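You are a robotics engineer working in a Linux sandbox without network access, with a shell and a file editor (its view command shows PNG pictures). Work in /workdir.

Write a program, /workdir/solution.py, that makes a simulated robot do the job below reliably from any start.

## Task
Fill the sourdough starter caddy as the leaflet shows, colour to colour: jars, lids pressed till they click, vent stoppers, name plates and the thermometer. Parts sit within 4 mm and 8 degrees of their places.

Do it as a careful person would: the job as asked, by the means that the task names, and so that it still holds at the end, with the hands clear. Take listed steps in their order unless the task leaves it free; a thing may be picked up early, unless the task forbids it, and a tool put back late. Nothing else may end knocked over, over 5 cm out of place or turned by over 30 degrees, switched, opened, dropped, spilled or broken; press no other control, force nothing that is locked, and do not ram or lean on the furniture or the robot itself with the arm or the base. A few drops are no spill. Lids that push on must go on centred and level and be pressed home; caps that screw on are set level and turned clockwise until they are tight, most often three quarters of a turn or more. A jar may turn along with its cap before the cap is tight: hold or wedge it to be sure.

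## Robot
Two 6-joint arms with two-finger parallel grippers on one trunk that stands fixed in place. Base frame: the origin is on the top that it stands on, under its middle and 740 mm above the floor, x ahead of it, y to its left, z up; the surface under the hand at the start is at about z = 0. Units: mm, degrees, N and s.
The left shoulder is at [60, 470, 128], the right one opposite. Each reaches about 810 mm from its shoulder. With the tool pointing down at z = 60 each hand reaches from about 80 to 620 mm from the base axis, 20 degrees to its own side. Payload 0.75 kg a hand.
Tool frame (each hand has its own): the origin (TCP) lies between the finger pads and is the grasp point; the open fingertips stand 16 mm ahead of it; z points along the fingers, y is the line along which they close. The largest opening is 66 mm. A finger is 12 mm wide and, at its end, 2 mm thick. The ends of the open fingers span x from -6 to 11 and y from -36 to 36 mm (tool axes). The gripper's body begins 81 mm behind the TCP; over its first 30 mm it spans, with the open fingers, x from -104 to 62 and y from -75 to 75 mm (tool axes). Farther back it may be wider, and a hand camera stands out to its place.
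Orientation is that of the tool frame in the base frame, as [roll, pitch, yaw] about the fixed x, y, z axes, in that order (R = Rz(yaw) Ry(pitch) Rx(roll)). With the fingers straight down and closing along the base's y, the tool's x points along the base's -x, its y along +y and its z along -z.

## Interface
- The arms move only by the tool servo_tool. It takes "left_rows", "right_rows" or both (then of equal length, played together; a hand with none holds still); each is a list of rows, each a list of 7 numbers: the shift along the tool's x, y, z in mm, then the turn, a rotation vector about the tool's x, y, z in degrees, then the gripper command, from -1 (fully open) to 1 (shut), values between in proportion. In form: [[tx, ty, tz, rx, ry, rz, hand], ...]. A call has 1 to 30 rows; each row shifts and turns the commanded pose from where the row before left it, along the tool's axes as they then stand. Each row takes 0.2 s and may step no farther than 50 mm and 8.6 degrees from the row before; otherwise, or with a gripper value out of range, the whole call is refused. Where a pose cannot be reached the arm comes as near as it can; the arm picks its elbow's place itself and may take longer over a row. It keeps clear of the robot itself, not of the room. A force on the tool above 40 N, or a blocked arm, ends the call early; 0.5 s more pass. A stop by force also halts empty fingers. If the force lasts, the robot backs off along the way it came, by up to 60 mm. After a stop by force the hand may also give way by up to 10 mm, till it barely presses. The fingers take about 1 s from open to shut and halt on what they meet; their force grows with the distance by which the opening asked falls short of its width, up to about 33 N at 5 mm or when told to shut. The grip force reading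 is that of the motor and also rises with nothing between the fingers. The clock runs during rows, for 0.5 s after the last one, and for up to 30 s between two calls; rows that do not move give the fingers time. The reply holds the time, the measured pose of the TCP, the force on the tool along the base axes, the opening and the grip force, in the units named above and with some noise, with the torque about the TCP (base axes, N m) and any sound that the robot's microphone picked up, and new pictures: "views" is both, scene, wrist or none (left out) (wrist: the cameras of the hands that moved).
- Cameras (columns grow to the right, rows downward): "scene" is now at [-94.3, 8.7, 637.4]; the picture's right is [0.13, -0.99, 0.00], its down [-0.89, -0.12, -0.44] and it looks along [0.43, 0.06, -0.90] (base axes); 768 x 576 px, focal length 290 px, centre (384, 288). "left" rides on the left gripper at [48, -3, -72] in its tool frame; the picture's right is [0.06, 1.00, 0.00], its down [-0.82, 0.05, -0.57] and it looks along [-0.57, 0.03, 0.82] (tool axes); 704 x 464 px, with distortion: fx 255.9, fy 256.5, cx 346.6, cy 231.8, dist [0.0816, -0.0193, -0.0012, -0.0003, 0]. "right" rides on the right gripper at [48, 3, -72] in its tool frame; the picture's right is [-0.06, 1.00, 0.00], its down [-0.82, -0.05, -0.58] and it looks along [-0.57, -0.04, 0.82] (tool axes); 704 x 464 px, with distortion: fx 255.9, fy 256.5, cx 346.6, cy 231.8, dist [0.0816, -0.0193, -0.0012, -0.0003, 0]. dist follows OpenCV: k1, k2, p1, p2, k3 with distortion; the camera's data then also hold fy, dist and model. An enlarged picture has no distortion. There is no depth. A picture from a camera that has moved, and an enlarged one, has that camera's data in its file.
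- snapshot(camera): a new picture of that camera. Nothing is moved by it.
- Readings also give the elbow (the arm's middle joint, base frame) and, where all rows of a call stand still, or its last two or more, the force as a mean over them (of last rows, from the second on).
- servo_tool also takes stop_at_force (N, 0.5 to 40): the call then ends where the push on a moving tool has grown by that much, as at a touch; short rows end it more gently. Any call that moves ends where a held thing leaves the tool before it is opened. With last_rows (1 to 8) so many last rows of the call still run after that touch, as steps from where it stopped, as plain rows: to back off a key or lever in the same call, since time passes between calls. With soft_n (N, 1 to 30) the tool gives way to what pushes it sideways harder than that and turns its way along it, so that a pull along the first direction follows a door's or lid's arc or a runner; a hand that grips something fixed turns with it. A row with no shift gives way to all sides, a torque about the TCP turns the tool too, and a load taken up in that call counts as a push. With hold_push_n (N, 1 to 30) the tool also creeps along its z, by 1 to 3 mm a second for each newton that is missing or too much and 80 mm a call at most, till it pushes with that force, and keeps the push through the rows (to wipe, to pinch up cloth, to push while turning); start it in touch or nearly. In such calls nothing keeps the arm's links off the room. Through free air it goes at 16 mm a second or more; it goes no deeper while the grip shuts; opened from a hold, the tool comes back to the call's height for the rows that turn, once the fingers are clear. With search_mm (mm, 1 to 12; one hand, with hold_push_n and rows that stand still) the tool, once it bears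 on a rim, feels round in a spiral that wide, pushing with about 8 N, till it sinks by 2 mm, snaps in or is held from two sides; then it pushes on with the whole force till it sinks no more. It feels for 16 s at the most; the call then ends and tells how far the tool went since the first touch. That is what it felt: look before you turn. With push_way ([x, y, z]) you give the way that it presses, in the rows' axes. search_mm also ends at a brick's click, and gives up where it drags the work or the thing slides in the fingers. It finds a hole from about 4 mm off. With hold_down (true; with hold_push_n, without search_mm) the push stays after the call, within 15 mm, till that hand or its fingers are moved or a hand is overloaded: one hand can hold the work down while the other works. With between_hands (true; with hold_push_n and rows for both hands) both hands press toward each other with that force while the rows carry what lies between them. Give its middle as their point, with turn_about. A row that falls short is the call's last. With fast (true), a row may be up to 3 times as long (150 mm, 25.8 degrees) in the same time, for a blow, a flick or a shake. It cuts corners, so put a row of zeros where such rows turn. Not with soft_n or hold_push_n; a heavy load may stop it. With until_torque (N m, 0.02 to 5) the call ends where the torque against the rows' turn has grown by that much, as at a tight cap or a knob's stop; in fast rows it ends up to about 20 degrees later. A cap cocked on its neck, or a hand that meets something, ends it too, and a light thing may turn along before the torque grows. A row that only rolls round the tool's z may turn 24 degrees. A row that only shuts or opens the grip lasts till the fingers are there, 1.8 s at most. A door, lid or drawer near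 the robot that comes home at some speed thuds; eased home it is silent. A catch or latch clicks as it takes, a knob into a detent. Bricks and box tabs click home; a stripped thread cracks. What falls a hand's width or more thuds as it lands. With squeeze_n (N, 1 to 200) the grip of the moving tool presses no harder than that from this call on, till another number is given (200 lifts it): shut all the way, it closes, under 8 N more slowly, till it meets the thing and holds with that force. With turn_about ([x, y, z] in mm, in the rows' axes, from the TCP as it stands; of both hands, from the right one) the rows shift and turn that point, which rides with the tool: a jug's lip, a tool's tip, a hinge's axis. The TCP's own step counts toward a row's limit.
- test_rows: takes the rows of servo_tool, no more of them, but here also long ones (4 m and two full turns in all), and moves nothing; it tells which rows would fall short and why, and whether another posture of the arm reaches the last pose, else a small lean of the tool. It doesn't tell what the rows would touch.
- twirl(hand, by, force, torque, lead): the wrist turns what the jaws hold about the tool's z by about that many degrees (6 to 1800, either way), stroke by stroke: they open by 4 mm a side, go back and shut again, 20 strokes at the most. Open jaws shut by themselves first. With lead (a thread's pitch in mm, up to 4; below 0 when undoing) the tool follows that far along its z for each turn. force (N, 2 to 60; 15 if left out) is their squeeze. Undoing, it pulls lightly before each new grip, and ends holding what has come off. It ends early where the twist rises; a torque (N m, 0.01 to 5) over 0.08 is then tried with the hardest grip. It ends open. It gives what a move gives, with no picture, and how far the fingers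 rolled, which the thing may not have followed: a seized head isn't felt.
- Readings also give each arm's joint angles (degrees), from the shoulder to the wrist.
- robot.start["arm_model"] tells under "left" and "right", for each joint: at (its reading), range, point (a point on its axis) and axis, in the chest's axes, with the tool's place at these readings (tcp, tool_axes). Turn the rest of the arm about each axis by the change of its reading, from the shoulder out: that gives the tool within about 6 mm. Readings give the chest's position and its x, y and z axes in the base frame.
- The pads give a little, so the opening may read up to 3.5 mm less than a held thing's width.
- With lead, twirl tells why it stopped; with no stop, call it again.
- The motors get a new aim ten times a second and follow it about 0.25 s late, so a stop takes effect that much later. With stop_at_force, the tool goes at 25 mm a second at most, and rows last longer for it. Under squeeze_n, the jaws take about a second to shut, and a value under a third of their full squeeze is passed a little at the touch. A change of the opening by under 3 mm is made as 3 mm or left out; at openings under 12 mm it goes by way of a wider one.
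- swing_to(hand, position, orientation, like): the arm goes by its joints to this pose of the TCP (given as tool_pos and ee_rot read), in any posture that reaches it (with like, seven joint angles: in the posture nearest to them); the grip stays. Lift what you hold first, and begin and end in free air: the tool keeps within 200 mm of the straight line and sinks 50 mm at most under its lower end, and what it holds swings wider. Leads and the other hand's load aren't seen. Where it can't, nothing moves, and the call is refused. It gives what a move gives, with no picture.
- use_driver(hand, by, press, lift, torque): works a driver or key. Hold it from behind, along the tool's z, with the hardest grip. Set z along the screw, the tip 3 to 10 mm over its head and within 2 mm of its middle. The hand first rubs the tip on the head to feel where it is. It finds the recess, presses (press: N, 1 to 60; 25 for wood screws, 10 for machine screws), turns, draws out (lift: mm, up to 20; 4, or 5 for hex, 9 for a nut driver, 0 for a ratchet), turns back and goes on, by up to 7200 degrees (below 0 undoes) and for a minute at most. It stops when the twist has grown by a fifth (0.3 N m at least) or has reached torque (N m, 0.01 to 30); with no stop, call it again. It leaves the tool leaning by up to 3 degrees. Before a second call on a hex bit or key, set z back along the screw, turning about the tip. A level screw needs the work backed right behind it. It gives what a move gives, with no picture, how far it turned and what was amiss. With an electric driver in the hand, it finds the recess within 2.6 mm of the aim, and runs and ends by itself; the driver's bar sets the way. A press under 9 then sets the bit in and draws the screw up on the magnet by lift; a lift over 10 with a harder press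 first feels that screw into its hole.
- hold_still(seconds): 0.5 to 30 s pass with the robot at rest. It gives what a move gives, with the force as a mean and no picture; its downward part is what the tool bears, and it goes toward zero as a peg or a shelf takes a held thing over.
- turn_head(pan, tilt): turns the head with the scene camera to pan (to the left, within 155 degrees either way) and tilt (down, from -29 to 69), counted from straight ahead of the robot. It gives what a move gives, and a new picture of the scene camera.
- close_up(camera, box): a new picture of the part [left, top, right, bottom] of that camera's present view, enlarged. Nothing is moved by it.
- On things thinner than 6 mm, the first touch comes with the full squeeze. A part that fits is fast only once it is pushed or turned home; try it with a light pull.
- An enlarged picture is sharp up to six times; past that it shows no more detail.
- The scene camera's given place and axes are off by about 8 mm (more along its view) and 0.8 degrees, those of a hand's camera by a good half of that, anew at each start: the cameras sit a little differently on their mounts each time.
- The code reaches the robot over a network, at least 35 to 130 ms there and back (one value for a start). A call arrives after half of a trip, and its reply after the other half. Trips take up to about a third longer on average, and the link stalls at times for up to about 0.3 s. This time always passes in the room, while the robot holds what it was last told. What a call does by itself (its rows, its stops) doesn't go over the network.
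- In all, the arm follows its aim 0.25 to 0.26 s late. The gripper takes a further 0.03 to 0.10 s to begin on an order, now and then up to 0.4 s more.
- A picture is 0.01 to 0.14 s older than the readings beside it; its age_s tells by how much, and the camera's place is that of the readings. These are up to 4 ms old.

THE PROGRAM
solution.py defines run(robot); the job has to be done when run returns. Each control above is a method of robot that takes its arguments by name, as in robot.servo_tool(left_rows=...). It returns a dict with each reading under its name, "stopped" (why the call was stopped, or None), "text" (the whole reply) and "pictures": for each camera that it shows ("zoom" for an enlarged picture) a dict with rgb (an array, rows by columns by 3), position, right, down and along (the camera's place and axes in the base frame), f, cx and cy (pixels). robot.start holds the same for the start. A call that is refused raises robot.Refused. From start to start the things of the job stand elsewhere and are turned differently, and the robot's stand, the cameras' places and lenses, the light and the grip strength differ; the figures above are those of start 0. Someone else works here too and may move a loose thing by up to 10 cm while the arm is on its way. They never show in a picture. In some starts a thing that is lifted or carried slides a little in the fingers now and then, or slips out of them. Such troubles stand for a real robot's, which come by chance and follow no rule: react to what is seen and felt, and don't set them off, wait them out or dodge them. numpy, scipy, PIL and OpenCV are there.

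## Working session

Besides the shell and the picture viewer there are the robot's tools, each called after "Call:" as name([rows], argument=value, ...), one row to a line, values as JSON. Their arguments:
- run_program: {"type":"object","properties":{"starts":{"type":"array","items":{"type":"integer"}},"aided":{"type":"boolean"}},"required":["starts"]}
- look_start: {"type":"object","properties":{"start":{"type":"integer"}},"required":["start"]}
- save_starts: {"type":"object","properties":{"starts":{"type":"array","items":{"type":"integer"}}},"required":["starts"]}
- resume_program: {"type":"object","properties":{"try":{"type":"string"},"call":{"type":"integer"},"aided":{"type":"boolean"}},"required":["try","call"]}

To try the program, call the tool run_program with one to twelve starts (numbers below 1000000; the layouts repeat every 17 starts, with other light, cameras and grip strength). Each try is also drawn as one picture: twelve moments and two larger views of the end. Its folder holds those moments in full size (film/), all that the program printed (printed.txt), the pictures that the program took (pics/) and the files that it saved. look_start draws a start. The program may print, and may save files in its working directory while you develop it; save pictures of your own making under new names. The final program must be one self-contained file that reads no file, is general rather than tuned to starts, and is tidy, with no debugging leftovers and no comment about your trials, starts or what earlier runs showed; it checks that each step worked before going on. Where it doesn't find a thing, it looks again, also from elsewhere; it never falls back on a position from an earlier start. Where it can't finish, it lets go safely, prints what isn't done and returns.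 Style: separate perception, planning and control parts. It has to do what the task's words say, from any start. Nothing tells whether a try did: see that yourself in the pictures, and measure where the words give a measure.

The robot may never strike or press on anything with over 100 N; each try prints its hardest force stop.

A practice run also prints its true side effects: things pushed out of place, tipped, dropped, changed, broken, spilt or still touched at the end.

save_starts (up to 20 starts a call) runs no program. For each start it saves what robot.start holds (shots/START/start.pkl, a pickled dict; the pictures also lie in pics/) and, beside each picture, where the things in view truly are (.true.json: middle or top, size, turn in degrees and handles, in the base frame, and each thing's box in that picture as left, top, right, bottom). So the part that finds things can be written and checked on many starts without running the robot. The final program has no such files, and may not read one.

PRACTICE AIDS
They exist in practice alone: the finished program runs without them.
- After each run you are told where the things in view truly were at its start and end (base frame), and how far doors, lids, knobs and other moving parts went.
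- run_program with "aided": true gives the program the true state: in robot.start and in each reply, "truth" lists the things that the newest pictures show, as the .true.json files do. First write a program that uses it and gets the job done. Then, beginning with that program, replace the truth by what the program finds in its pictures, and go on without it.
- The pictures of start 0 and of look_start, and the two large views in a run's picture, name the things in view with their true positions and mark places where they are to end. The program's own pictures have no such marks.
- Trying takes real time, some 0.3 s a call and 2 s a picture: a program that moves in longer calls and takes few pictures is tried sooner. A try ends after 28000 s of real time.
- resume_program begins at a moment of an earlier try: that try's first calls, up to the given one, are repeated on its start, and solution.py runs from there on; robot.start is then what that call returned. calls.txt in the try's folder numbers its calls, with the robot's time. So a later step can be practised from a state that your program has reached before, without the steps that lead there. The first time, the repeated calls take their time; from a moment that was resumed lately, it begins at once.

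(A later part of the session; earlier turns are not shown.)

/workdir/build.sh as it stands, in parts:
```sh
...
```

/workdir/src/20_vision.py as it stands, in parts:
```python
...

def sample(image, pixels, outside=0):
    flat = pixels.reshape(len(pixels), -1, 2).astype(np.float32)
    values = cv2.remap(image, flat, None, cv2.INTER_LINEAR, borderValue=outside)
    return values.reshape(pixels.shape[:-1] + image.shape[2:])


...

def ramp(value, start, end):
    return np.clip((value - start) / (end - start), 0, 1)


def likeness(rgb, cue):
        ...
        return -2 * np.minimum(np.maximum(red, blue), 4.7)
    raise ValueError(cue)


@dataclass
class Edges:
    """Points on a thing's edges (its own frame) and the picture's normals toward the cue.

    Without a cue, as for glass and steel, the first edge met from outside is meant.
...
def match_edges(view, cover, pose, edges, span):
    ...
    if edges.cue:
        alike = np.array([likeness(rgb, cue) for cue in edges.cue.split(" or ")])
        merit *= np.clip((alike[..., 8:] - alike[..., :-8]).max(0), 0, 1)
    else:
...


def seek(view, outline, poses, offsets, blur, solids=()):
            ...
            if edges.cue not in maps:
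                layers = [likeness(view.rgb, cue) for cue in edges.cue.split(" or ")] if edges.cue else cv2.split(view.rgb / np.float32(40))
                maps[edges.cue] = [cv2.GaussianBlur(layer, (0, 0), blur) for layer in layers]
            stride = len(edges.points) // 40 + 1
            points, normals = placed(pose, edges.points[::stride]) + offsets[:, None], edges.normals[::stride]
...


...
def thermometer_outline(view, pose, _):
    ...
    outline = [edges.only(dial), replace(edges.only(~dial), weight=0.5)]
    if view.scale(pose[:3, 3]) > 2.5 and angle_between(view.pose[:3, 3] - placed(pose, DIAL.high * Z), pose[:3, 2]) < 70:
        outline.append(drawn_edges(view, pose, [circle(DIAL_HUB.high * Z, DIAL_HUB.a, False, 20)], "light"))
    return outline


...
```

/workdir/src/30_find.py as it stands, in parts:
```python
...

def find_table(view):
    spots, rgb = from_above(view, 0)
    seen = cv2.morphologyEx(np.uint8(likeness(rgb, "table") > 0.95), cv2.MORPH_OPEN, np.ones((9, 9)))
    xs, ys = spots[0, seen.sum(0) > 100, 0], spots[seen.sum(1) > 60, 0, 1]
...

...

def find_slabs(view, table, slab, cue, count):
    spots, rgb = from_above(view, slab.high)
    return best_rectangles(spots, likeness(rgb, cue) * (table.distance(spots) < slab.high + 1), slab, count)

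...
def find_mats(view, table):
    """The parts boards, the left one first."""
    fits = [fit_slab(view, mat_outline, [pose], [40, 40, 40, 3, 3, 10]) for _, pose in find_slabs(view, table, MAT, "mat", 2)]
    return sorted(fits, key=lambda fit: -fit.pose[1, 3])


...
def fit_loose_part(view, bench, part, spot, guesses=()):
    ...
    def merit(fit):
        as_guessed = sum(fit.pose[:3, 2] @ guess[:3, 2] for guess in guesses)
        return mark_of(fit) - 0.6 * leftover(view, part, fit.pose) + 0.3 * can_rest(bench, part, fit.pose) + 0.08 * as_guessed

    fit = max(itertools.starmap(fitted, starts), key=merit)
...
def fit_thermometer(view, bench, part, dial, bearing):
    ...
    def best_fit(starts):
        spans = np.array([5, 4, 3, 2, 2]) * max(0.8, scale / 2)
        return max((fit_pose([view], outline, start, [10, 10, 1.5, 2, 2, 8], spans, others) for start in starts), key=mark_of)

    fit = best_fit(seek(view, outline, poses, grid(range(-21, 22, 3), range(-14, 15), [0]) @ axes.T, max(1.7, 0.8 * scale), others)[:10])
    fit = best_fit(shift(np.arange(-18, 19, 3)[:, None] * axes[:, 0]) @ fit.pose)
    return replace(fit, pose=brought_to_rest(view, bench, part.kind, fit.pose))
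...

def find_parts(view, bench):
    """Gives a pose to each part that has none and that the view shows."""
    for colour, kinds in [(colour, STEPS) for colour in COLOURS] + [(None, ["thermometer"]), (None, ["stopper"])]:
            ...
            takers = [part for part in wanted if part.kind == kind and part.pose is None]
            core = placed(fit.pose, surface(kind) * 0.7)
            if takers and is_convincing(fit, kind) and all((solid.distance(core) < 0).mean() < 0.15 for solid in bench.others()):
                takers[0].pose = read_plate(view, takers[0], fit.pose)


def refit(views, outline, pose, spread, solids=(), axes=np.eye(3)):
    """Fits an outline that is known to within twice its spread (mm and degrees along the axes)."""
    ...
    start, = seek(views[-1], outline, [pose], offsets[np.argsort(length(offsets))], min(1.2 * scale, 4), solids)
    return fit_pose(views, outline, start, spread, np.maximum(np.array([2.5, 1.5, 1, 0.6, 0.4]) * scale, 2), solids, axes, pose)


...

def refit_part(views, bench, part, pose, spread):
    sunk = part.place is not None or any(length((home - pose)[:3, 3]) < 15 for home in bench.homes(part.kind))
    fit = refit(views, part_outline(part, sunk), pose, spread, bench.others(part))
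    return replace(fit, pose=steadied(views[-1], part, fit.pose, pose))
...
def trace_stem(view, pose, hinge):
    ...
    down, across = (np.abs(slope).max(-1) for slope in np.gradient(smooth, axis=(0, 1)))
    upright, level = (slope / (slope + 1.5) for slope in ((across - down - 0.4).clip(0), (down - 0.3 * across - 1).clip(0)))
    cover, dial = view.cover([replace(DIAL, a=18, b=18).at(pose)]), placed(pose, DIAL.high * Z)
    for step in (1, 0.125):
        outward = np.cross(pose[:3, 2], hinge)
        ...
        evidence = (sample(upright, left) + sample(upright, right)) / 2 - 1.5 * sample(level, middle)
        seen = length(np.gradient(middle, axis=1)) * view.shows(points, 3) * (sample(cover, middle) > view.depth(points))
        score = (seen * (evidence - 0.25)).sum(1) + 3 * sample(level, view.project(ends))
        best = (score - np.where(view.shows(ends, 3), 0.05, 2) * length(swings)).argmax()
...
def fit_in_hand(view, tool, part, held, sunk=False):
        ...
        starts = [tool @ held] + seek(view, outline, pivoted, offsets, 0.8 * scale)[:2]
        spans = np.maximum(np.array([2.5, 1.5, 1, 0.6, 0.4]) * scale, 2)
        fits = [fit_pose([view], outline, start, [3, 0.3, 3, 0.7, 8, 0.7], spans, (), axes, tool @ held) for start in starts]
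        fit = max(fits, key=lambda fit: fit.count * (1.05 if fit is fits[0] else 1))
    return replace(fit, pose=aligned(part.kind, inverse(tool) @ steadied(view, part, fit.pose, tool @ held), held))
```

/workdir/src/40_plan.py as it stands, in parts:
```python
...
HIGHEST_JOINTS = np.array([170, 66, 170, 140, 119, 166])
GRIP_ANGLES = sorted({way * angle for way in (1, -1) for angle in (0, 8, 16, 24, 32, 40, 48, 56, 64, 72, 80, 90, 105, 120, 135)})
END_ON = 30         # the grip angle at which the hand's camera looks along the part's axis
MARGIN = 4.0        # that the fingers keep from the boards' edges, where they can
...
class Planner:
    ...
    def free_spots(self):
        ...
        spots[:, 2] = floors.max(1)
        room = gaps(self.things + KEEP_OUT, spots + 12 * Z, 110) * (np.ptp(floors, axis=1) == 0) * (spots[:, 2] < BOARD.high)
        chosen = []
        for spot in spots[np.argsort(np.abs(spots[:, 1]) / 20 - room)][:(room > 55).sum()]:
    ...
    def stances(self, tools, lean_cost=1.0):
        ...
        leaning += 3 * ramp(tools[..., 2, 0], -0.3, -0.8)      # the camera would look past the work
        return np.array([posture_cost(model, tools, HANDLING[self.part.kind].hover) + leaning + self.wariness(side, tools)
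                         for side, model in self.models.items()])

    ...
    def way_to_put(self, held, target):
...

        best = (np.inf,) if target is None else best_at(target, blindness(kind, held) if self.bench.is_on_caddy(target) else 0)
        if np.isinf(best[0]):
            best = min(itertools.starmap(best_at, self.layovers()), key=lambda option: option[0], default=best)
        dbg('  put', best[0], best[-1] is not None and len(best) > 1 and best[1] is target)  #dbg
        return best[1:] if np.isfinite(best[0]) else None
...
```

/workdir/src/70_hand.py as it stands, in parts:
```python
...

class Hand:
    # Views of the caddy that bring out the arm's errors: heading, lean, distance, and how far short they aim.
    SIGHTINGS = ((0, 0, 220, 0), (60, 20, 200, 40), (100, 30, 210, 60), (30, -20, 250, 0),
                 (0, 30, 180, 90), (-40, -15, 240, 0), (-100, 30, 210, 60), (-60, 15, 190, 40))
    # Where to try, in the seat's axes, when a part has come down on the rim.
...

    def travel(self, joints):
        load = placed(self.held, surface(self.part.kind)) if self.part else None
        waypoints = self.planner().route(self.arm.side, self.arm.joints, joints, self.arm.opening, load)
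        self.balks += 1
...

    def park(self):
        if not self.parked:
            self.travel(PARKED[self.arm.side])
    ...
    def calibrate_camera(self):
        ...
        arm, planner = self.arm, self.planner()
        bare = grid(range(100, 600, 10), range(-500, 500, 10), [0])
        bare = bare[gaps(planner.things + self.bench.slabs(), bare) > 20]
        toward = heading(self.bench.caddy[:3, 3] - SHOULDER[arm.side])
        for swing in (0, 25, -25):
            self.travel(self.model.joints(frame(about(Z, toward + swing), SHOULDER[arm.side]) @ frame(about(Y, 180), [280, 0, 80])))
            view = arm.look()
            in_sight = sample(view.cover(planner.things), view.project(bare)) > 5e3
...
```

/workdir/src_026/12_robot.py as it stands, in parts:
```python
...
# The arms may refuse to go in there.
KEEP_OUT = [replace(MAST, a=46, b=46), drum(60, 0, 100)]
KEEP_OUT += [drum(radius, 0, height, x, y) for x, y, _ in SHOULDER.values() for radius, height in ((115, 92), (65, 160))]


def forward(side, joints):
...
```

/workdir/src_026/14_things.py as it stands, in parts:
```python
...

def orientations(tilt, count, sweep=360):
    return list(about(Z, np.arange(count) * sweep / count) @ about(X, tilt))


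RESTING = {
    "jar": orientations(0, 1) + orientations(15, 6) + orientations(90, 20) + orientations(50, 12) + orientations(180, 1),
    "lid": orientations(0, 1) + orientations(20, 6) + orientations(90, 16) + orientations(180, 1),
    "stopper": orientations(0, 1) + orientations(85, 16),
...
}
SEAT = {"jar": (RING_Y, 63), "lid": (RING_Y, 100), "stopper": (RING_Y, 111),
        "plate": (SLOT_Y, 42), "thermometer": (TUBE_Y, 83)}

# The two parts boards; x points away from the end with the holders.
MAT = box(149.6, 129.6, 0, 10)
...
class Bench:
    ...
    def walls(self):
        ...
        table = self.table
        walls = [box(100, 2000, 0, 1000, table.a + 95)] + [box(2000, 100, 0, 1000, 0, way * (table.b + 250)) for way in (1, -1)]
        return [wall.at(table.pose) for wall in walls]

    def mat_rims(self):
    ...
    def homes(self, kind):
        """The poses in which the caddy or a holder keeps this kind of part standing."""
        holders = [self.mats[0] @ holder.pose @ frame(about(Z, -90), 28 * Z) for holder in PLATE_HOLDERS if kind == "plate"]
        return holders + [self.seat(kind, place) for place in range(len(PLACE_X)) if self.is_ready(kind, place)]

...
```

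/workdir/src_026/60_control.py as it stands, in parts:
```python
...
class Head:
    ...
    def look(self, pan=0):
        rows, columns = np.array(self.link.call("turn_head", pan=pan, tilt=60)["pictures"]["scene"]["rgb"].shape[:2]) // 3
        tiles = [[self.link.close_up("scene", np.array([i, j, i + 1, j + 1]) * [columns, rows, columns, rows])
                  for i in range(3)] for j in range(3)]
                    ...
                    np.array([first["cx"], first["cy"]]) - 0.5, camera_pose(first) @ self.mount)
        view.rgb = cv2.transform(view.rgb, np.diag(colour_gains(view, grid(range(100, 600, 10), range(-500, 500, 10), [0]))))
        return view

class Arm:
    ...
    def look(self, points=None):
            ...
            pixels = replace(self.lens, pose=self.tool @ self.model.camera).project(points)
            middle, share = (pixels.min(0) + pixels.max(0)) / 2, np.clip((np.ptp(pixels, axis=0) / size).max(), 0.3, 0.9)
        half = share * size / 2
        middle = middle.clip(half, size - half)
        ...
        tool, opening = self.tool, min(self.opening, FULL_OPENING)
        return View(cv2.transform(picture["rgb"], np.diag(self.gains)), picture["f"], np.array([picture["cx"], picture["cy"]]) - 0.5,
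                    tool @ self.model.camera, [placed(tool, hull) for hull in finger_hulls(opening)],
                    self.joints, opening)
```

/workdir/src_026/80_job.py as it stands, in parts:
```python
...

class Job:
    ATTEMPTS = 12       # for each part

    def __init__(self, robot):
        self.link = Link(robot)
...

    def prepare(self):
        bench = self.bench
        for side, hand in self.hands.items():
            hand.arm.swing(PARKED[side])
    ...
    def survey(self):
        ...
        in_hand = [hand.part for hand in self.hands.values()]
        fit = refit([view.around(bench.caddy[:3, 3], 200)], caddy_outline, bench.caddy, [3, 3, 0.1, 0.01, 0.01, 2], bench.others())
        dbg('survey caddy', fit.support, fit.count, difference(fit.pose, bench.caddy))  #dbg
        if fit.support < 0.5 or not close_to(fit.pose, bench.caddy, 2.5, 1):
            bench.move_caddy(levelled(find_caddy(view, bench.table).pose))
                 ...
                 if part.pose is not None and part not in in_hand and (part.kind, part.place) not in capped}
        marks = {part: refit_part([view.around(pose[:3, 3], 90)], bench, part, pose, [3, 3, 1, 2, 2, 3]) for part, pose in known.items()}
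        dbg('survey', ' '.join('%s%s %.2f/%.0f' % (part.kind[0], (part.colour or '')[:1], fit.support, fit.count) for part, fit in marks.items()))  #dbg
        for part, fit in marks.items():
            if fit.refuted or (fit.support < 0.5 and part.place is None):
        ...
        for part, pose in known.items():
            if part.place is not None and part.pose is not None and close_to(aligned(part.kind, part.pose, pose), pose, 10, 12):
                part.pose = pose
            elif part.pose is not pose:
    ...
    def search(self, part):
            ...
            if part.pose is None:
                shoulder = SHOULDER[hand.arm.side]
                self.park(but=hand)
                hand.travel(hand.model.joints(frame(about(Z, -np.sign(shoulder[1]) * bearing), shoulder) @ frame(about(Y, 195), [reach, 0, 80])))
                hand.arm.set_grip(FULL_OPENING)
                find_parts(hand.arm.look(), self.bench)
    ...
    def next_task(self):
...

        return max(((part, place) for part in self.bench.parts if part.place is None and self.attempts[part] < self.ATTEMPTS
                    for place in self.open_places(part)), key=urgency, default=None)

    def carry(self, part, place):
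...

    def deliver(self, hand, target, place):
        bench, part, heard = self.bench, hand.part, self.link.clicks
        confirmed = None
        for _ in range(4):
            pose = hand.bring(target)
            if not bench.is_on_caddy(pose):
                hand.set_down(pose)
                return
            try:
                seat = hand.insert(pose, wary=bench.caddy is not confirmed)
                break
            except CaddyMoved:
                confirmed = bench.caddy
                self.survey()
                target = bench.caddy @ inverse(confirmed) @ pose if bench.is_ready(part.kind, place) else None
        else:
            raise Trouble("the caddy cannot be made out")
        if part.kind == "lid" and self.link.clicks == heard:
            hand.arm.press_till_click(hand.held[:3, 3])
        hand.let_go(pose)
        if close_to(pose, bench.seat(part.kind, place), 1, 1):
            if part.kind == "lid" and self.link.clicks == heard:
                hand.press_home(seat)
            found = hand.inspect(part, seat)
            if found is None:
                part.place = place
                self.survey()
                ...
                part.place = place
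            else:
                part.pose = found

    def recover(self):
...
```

```bash
cd /workdir; cp -r src src_027; cd dev; cat > _e.py <<'EOF'
from ed import edit
edit('12_robot.py',
('''KEEP_OUT = [replace(MAST, a=46, b=46), drum(60, 0, 100)]
KEEP_OUT += [drum(radius, 0, height, x, y) for x, y, _ in SHOULDER.values() for radius, height in ((115, 92), (65, 160))]
''','''KEEP_OUT = [replace(MAST, a=46, b=46), drum(60, 0, 100)]
KEEP_OUT += [drum(radius, 0, height, x, y) for x, y, _ in SHOULDER.values()
             for radius, height in ((115, 92), (65, 160))]
'''))
edit('14_things.py',
('''    "jar": orientations(0, 1) + orientations(15, 6) + orientations(90, 20) + orientations(50, 12) + orientations(180, 1),
''','''    "jar": (orientations(0, 1) + orientations(15, 6) + orientations(90, 20) + orientations(50, 12)
            + orientations(180, 1)),
'''),
('''        walls = [box(100, 2000, 0, 1000, table.a + 95)] + [box(2000, 100, 0, 1000, 0, way * (table.b + 250)) for way in (1, -1)]
        return [wall.at(table.pose) for wall in walls]
''','''        sides = [box(2000, 100, 0, 1000, 0, way * (table.b + 250)) for way in (1, -1)]
        return [wall.at(table.pose) for wall in [box(100, 2000, 0, 1000, table.a + 95)] + sides]
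'''),
('''        holders = [self.mats[0] @ holder.pose @ frame(about(Z, -90), 28 * Z) for holder in PLATE_HOLDERS if kind == "plate"]
''','''        standing = frame(about(Z, -90), 28 * Z)
        holders = [self.mats[0] @ holder.pose @ standing for holder in PLATE_HOLDERS if kind == "plate"]
'''),
('''def orientations(tilt, count, sweep=360):
''','''def orientations(tilt, count, sweep=360):
    """Rotations with one tilt and evenly spread headings."""
'''),
('''RESTING = {''','''# The ways in which a loose part may rest.
RESTING = {'''),
('''SEAT = {"jar"''','''# The y and z of a seated part's middle, in the caddy's frame.
SEAT = {"jar"'''),
)
edit('20_vision.py',
('''                layers = [likeness(view.rgb, cue) for cue in edges.cue.split(" or ")] if edges.cue else cv2.split(view.rgb / np.float32(40))
                maps[edges.cue] = [cv2.GaussianBlur(layer, (0, 0), blur) for layer in layers]
''','''                layers = likenesses(view.rgb, edges.cue) if edges.cue else cv2.split(view.rgb / np.float32(40))
                maps[edges.cue] = [cv2.GaussianBlur(layer, (0, 0), blur) for layer in layers]
'''),
('''        alike = np.array([likeness(rgb, cue) for cue in edges.cue.split(" or ")])
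''','''        alike = np.array(likenesses(rgb, edges.cue))
'''),
('''    raise ValueError(cue)

''','''    raise ValueError(cue)


def likenesses(rgb, cues):
    return [likeness(rgb, cue) for cue in cues.split(" or ")]

'''),
('''    if view.scale(pose[:3, 3]) > 2.5 and angle_between(view.pose[:3, 3] - placed(pose, DIAL.high * Z), pose[:3, 2]) < 70:
''','''    face_shows = angle_between(view.pose[:3, 3] - placed(pose, DIAL.high * Z), pose[:3, 2]) < 70
    if face_shows and view.scale(pose[:3, 3]) > 2.5:
'''),
('''def sample(image, pixels, outside=0):
''','''def sample(image, pixels, outside=0):
    """An image's values at pixel positions, which may lie between its pixels."""
'''),
('''def ramp(value, start, end):
''','''def ramp(value, start, end):
    """Goes from 0 at the start to 1 at the end, and stays there."""
'''),
)
edit('30_find.py',
('''    fits = [fit_slab(view, mat_outline, [pose], [40, 40, 40, 3, 3, 10]) for _, pose in find_slabs(view, table, MAT, "mat", 2)]
''','''    fits = [fit_slab(view, mat_outline, [pose], [40, 40, 40, 3, 3, 10])
            for _, pose in find_slabs(view, table, MAT, "mat", 2)]
'''),
('''        return mark_of(fit) - 0.6 * leftover(view, part, fit.pose) + 0.3 * can_rest(bench, part, fit.pose) + 0.08 * as_guessed
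''','''        return (mark_of(fit) - 0.6 * leftover(view, part, fit.pose)
                + 0.3 * can_rest(bench, part, fit.pose) + 0.08 * as_guessed)
'''),
('''        return max((fit_pose([view], outline, start, [10, 10, 1.5, 2, 2, 8], spans, others) for start in starts), key=mark_of)

    fit = best_fit(seek(view, outline, poses, grid(range(-21, 22, 3), range(-14, 15), [0]) @ axes.T, max(1.7, 0.8 * scale), others)[:10])
''','''        fits = [fit_pose([view], outline, start, [10, 10, 1.5, 2, 2, 8], spans, others) for start in starts]
        return max(fits, key=mark_of)

    offsets = grid(range(-21, 22, 3), range(-14, 15), [0]) @ axes.T
    fit = best_fit(seek(view, outline, poses, offsets, max(1.7, 0.8 * scale), others)[:10])
'''),
('''            core = placed(fit.pose, surface(kind) * 0.7)
            if takers and is_convincing(fit, kind) and all((solid.distance(core) < 0).mean() < 0.15 for solid in bench.others()):
''','''            if takers and is_convincing(fit, kind) and is_vacant(bench, kind, fit.pose):
'''),
('''def find_parts(view, bench):
''','''def is_vacant(bench, kind, pose):
    """Whether a part could have a pose without being inside a known one."""
    core = placed(pose, surface(kind) * 0.7)
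    return all((solid.distance(core) < 0).mean() < 0.15 for solid in bench.others())


def find_parts(view, bench):
'''),
('''def refit(views, outline''','''def close_spans(scale):
    """Search widths in pixels for a thing that is known to within a few mm."""
    return np.maximum(np.array([2.5, 1.5, 1, 0.6, 0.4]) * scale, 2)


def refit(views, outline'''),
('''    return fit_pose(views, outline, start, spread, np.maximum(np.array([2.5, 1.5, 1, 0.6, 0.4]) * scale, 2), solids, axes, pose)
''','''    return fit_pose(views, outline, start, spread, close_spans(scale), solids, axes, pose)
'''),
('''    upright, level = (slope / (slope + 1.5) for slope in ((across - down - 0.4).clip(0), (down - 0.3 * across - 1).clip(0)))
''','''    upright, level = (slope / (slope + 1.5)
                      for slope in ((across - down - 0.4).clip(0), (down - 0.3 * across - 1).clip(0)))
'''),
('''        seen = length(np.gradient(middle, axis=1)) * view.shows(points, 3) * (sample(cover, middle) > view.depth(points))
''','''        in_sight = view.shows(points, 3) & (sample(cover, middle) > view.depth(points))
        seen = length(np.gradient(middle, axis=1)) * in_sight
'''),
('''        spans = np.maximum(np.array([2.5, 1.5, 1, 0.6, 0.4]) * scale, 2)
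        fits = [fit_pose([view], outline, start, [3, 0.3, 3, 0.7, 8, 0.7], spans, (), axes, tool @ held) for start in starts]
''','''        fits = [fit_pose([view], outline, start, [3, 0.3, 3, 0.7, 8, 0.7], close_spans(scale), (), axes, tool @ held)
                for start in starts]
'''),
('''def find_table(view):
''','''def find_table(view):
    """The table's top, as far as it shows."""
'''),
('''def find_slabs(view, table, slab, cue, count):
''','''def find_slabs(view, table, slab, cue, count):
    """Scores and rough poses of so many flat boxes of one material."""
'''),
('''def refit_part(views, bench, part, pose, spread):
''','''def refit_part(views, bench, part, pose, spread):
    """Fits a part near a pose, allowing for a holder or seat that hides its lower end."""
'''),
)
edit('40_plan.py',
('''GRIP_ANGLES = sorted({way * angle for way in (1, -1) for angle in (0, 8, 16, 24, 32, 40, 48, 56, 64, 72, 80, 90, 105, 120, 135)})
''','''GRIP_ANGLES = sorted({way * angle for way in (1, -1) for angle in (*range(0, 81, 8), 90, 105, 120, 135)})
'''),
('''        room = gaps(self.things + KEEP_OUT, spots + 12 * Z, 110) * (np.ptp(floors, axis=1) == 0) * (spots[:, 2] < BOARD.high)
''','''        usable = (np.ptp(floors, axis=1) == 0) & (spots[:, 2] < BOARD.high)
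        room = gaps(self.things + KEEP_OUT, spots + 12 * Z, 110) * usable
'''),
('''        return np.array([posture_cost(model, tools, HANDLING[self.part.kind].hover) + leaning + self.wariness(side, tools)
''','''        hover = HANDLING[self.part.kind].hover
        return np.array([posture_cost(model, tools, hover) + leaning + self.wariness(side, tools)
'''),
('''        best = (np.inf,) if target is None else best_at(target, blindness(kind, held) if self.bench.is_on_caddy(target) else 0)
''','''        best = (np.inf,)
        if target is not None:
            best = best_at(target, blindness(kind, held) if self.bench.is_on_caddy(target) else 0)
'''),
)
edit('60_control.py',
('''        rows, columns = np.array(self.link.call("turn_head", pan=pan, tilt=60)["pictures"]["scene"]["rgb"].shape[:2]) // 3
''','''        whole = self.link.call("turn_head", pan=pan, tilt=60)["pictures"]["scene"]
        rows, columns = np.array(whole["rgb"].shape[:2]) // 3
'''),
('''        view.rgb = cv2.transform(view.rgb, np.diag(colour_gains(view, grid(range(100, 600, 10), range(-500, 500, 10), [0]))))
''','''        view.rgb = cv2.transform(view.rgb, np.diag(colour_gains(view, TABLE_SPOTS)))
'''),
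('''            middle, share = (pixels.min(0) + pixels.max(0)) / 2, np.clip((np.ptp(pixels, axis=0) / size).max(), 0.3, 0.9)
''','''            middle = (pixels.min(0) + pixels.max(0)) / 2
            share = np.clip((np.ptp(pixels, axis=0) / size).max(), 0.3, 0.9)
'''),
('''        return View(cv2.transform(picture["rgb"], np.diag(self.gains)), picture["f"], np.array([picture["cx"], picture["cy"]]) - 0.5,
                    tool @ self.model.camera, [placed(tool, hull) for hull in finger_hulls(opening)],
                    self.joints, opening)
''','''        return View(cv2.transform(picture["rgb"], np.diag(self.gains)), picture["f"],
                    np.array([picture["cx"], picture["cy"]]) - 0.5, tool @ self.model.camera,
                    [placed(tool, hull) for hull in finger_hulls(opening)], self.joints, opening)
'''),
)
edit('14_things.py',
('''# The two parts boards;''','''TABLE_SPOTS = grid(range(100, 600, 10), range(-500, 500, 10), [0])

# The two parts boards;'''))
edit('70_hand.py',
('''        bare = grid(range(100, 600, 10), range(-500, 500, 10), [0])
        bare = bare[gaps(planner.things + self.bench.slabs(), bare) > 20]
''','''        bare = TABLE_SPOTS[gaps(planner.things + self.bench.slabs(), TABLE_SPOTS) > 20]
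'''),
('''            self.travel(self.model.joints(frame(about(Z, toward + swing), SHOULDER[arm.side]) @ frame(about(Y, 180), [280, 0, 80])))
''','''            self.hover(toward + swing, 280)
'''),
('''    def park(self):
''','''    def hover(self, bearing, reach, lean=0):
        """Goes high over the table, at a bearing and a distance from its shoulder."""
        shoulder = frame(about(Z, bearing), SHOULDER[self.arm.side])
        self.travel(self.model.joints(shoulder @ frame(about(Y, 180 + lean), [reach, 0, 80])))

    def park(self):
'''),
('''class Hand:
''','''class Hand:
    """One arm with its camera, and the part that it holds."""

'''),
('''    def travel(self, joints):
''','''    def travel(self, joints):
        """Goes through free air to some joint angles."""
'''),
)
edit('80_job.py',
('''        fit = refit([view.around(bench.caddy[:3, 3], 200)], caddy_outline, bench.caddy, [3, 3, 0.1, 0.01, 0.01, 2], bench.others())
''','''        fit = refit([view.around(bench.caddy[:3, 3], 200)], caddy_outline, bench.caddy,
                    [3, 3, 0.1, 0.01, 0.01, 2], bench.others())
'''),
('''        marks = {part: refit_part([view.around(pose[:3, 3], 90)], bench, part, pose, [3, 3, 1, 2, 2, 3]) for part, pose in known.items()}
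''','''        marks = {part: refit_part([view.around(pose[:3, 3], 90)], bench, part, pose, [3, 3, 1, 2, 2, 3])
                 for part, pose in known.items()}
'''),
('''            if part.place is not None and part.pose is not None and close_to(aligned(part.kind, part.pose, pose), pose, 10, 12):
''','''            unmoved = part.pose is not None and close_to(aligned(part.kind, part.pose, pose), pose, 10, 12)
            if unmoved and part.place is not None:
'''),
('''                shoulder = SHOULDER[hand.arm.side]
                self.park(but=hand)
                hand.travel(hand.model.joints(frame(about(Z, -np.sign(shoulder[1]) * bearing), shoulder) @ frame(about(Y, 195), [reach, 0, 80])))
''','''                self.park(but=hand)
                hand.hover(-np.sign(SHOULDER[hand.arm.side][1]) * bearing, reach, lean=15)
'''),
('''        return max(((part, place) for part in self.bench.parts if part.place is None and self.attempts[part] < self.ATTEMPTS
                    for place in self.open_places(part)), key=urgency, default=None)
''','''        waiting = [part for part in self.bench.parts if part.place is None and self.attempts[part] < self.ATTEMPTS]
        return max(((part, place) for part in waiting for place in self.open_places(part)), key=urgency, default=None)
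'''),
('''    def deliver(self, hand, target, place):''','''    def recover(self):''','''    def deliver(self, hand, target, place):
        """Puts the held part into its place, or down on the way there."""
        bench, part, heard = self.bench, hand.part, self.link.clicks
        confirmed = None
        for _ in range(4):
            pose = hand.bring(target)
            if not bench.is_on_caddy(pose):
                hand.set_down(pose)
                return
            try:
                seat = hand.insert(pose, wary=bench.caddy is not confirmed)
                break
            except CaddyMoved:
                confirmed = bench.caddy
                self.survey()
                target = bench.caddy @ inverse(confirmed) @ pose if bench.is_ready(part.kind, place) else None
        else:
            raise Trouble("the caddy cannot be made out")
        if part.kind == "lid" and self.link.clicks == heard:
            hand.arm.press_till_click(hand.held[:3, 3])
        hand.let_go(pose)
        if close_to(pose, bench.seat(part.kind, place), 1, 1):
            if part.kind == "lid" and self.link.clicks == heard:
                hand.press_home(seat)
            self.tick_off(hand, part, place, seat, clicked=self.link.clicks > heard)

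    def tick_off(self, hand, part, place, seat, clicked):
        """Counts a part as placed if it is seen in its seat; a lid must also have clicked."""
        found = hand.inspect(part, seat)
        if found is None:       # the head camera decides
            part.place = place
            self.survey()
        elif clicked or (part.kind != "lid" and close_to(found, aligned(part.kind, seat, found), 6, 7)):
            part.place = place
        else:
            part.pose = found

'''),
('''class Job:
''','''class Job:
    """Takes the steps in the leaflet's order, and takes up again whatever did not work."""

'''),
('''    def prepare(self):
''','''    def prepare(self):
        """Finds everything, reads the leaflet, and calibrates both arms by the caddy."""
'''),
)
EOF
python3 _e.py; cd ..; ./build.sh final; python3 - <<'EOF'
import ast,re,collections
s=open('/workdir/solution.py').read()
print([ (i+1,len(l)) for i,l in enumerate(s.split('\n')) if len(l)>120])
t=ast.parse(s)
names=collections.Counter(re.findall(r'[A-Za-z_][A-Za-z_0-9]*',s))
for n in ast.walk(t):
    if isinstance(n,(ast.FunctionDef,ast.ClassDef)) and names[n.name]<2: print('unused',n.name)
    if isinstance(n,ast.Name) and isinstance(n.ctx,ast.Store) and names[n.id]<2: print('unused var',n.id)
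for f in ast.walk(t):
    if isinstance(f,ast.FunctionDef):
        st={n.id for n in ast.walk(f) if isinstance(n,ast.Name) and isinstance(n.ctx,ast.Store)}|{a.arg for a in f.args.args}
        ld={n.id for n in ast.walk(f) if isinstance(n,ast.Name) and isinstance(n.ctx,ast.Load)}
        u=st-ld-{'_','self'}
        if u: print(f.name,u)
print(len(s.split('\n')))
EOF
```

```text
[]
unused run
unused __str__
2389
```

```bash
cd /workdir; ./build.sh dev/none.py; python3 -c "import solution"; df -h /workdir | tail -1
```

```text
/dev/vda        252G  9.3G   72G  12% /
```

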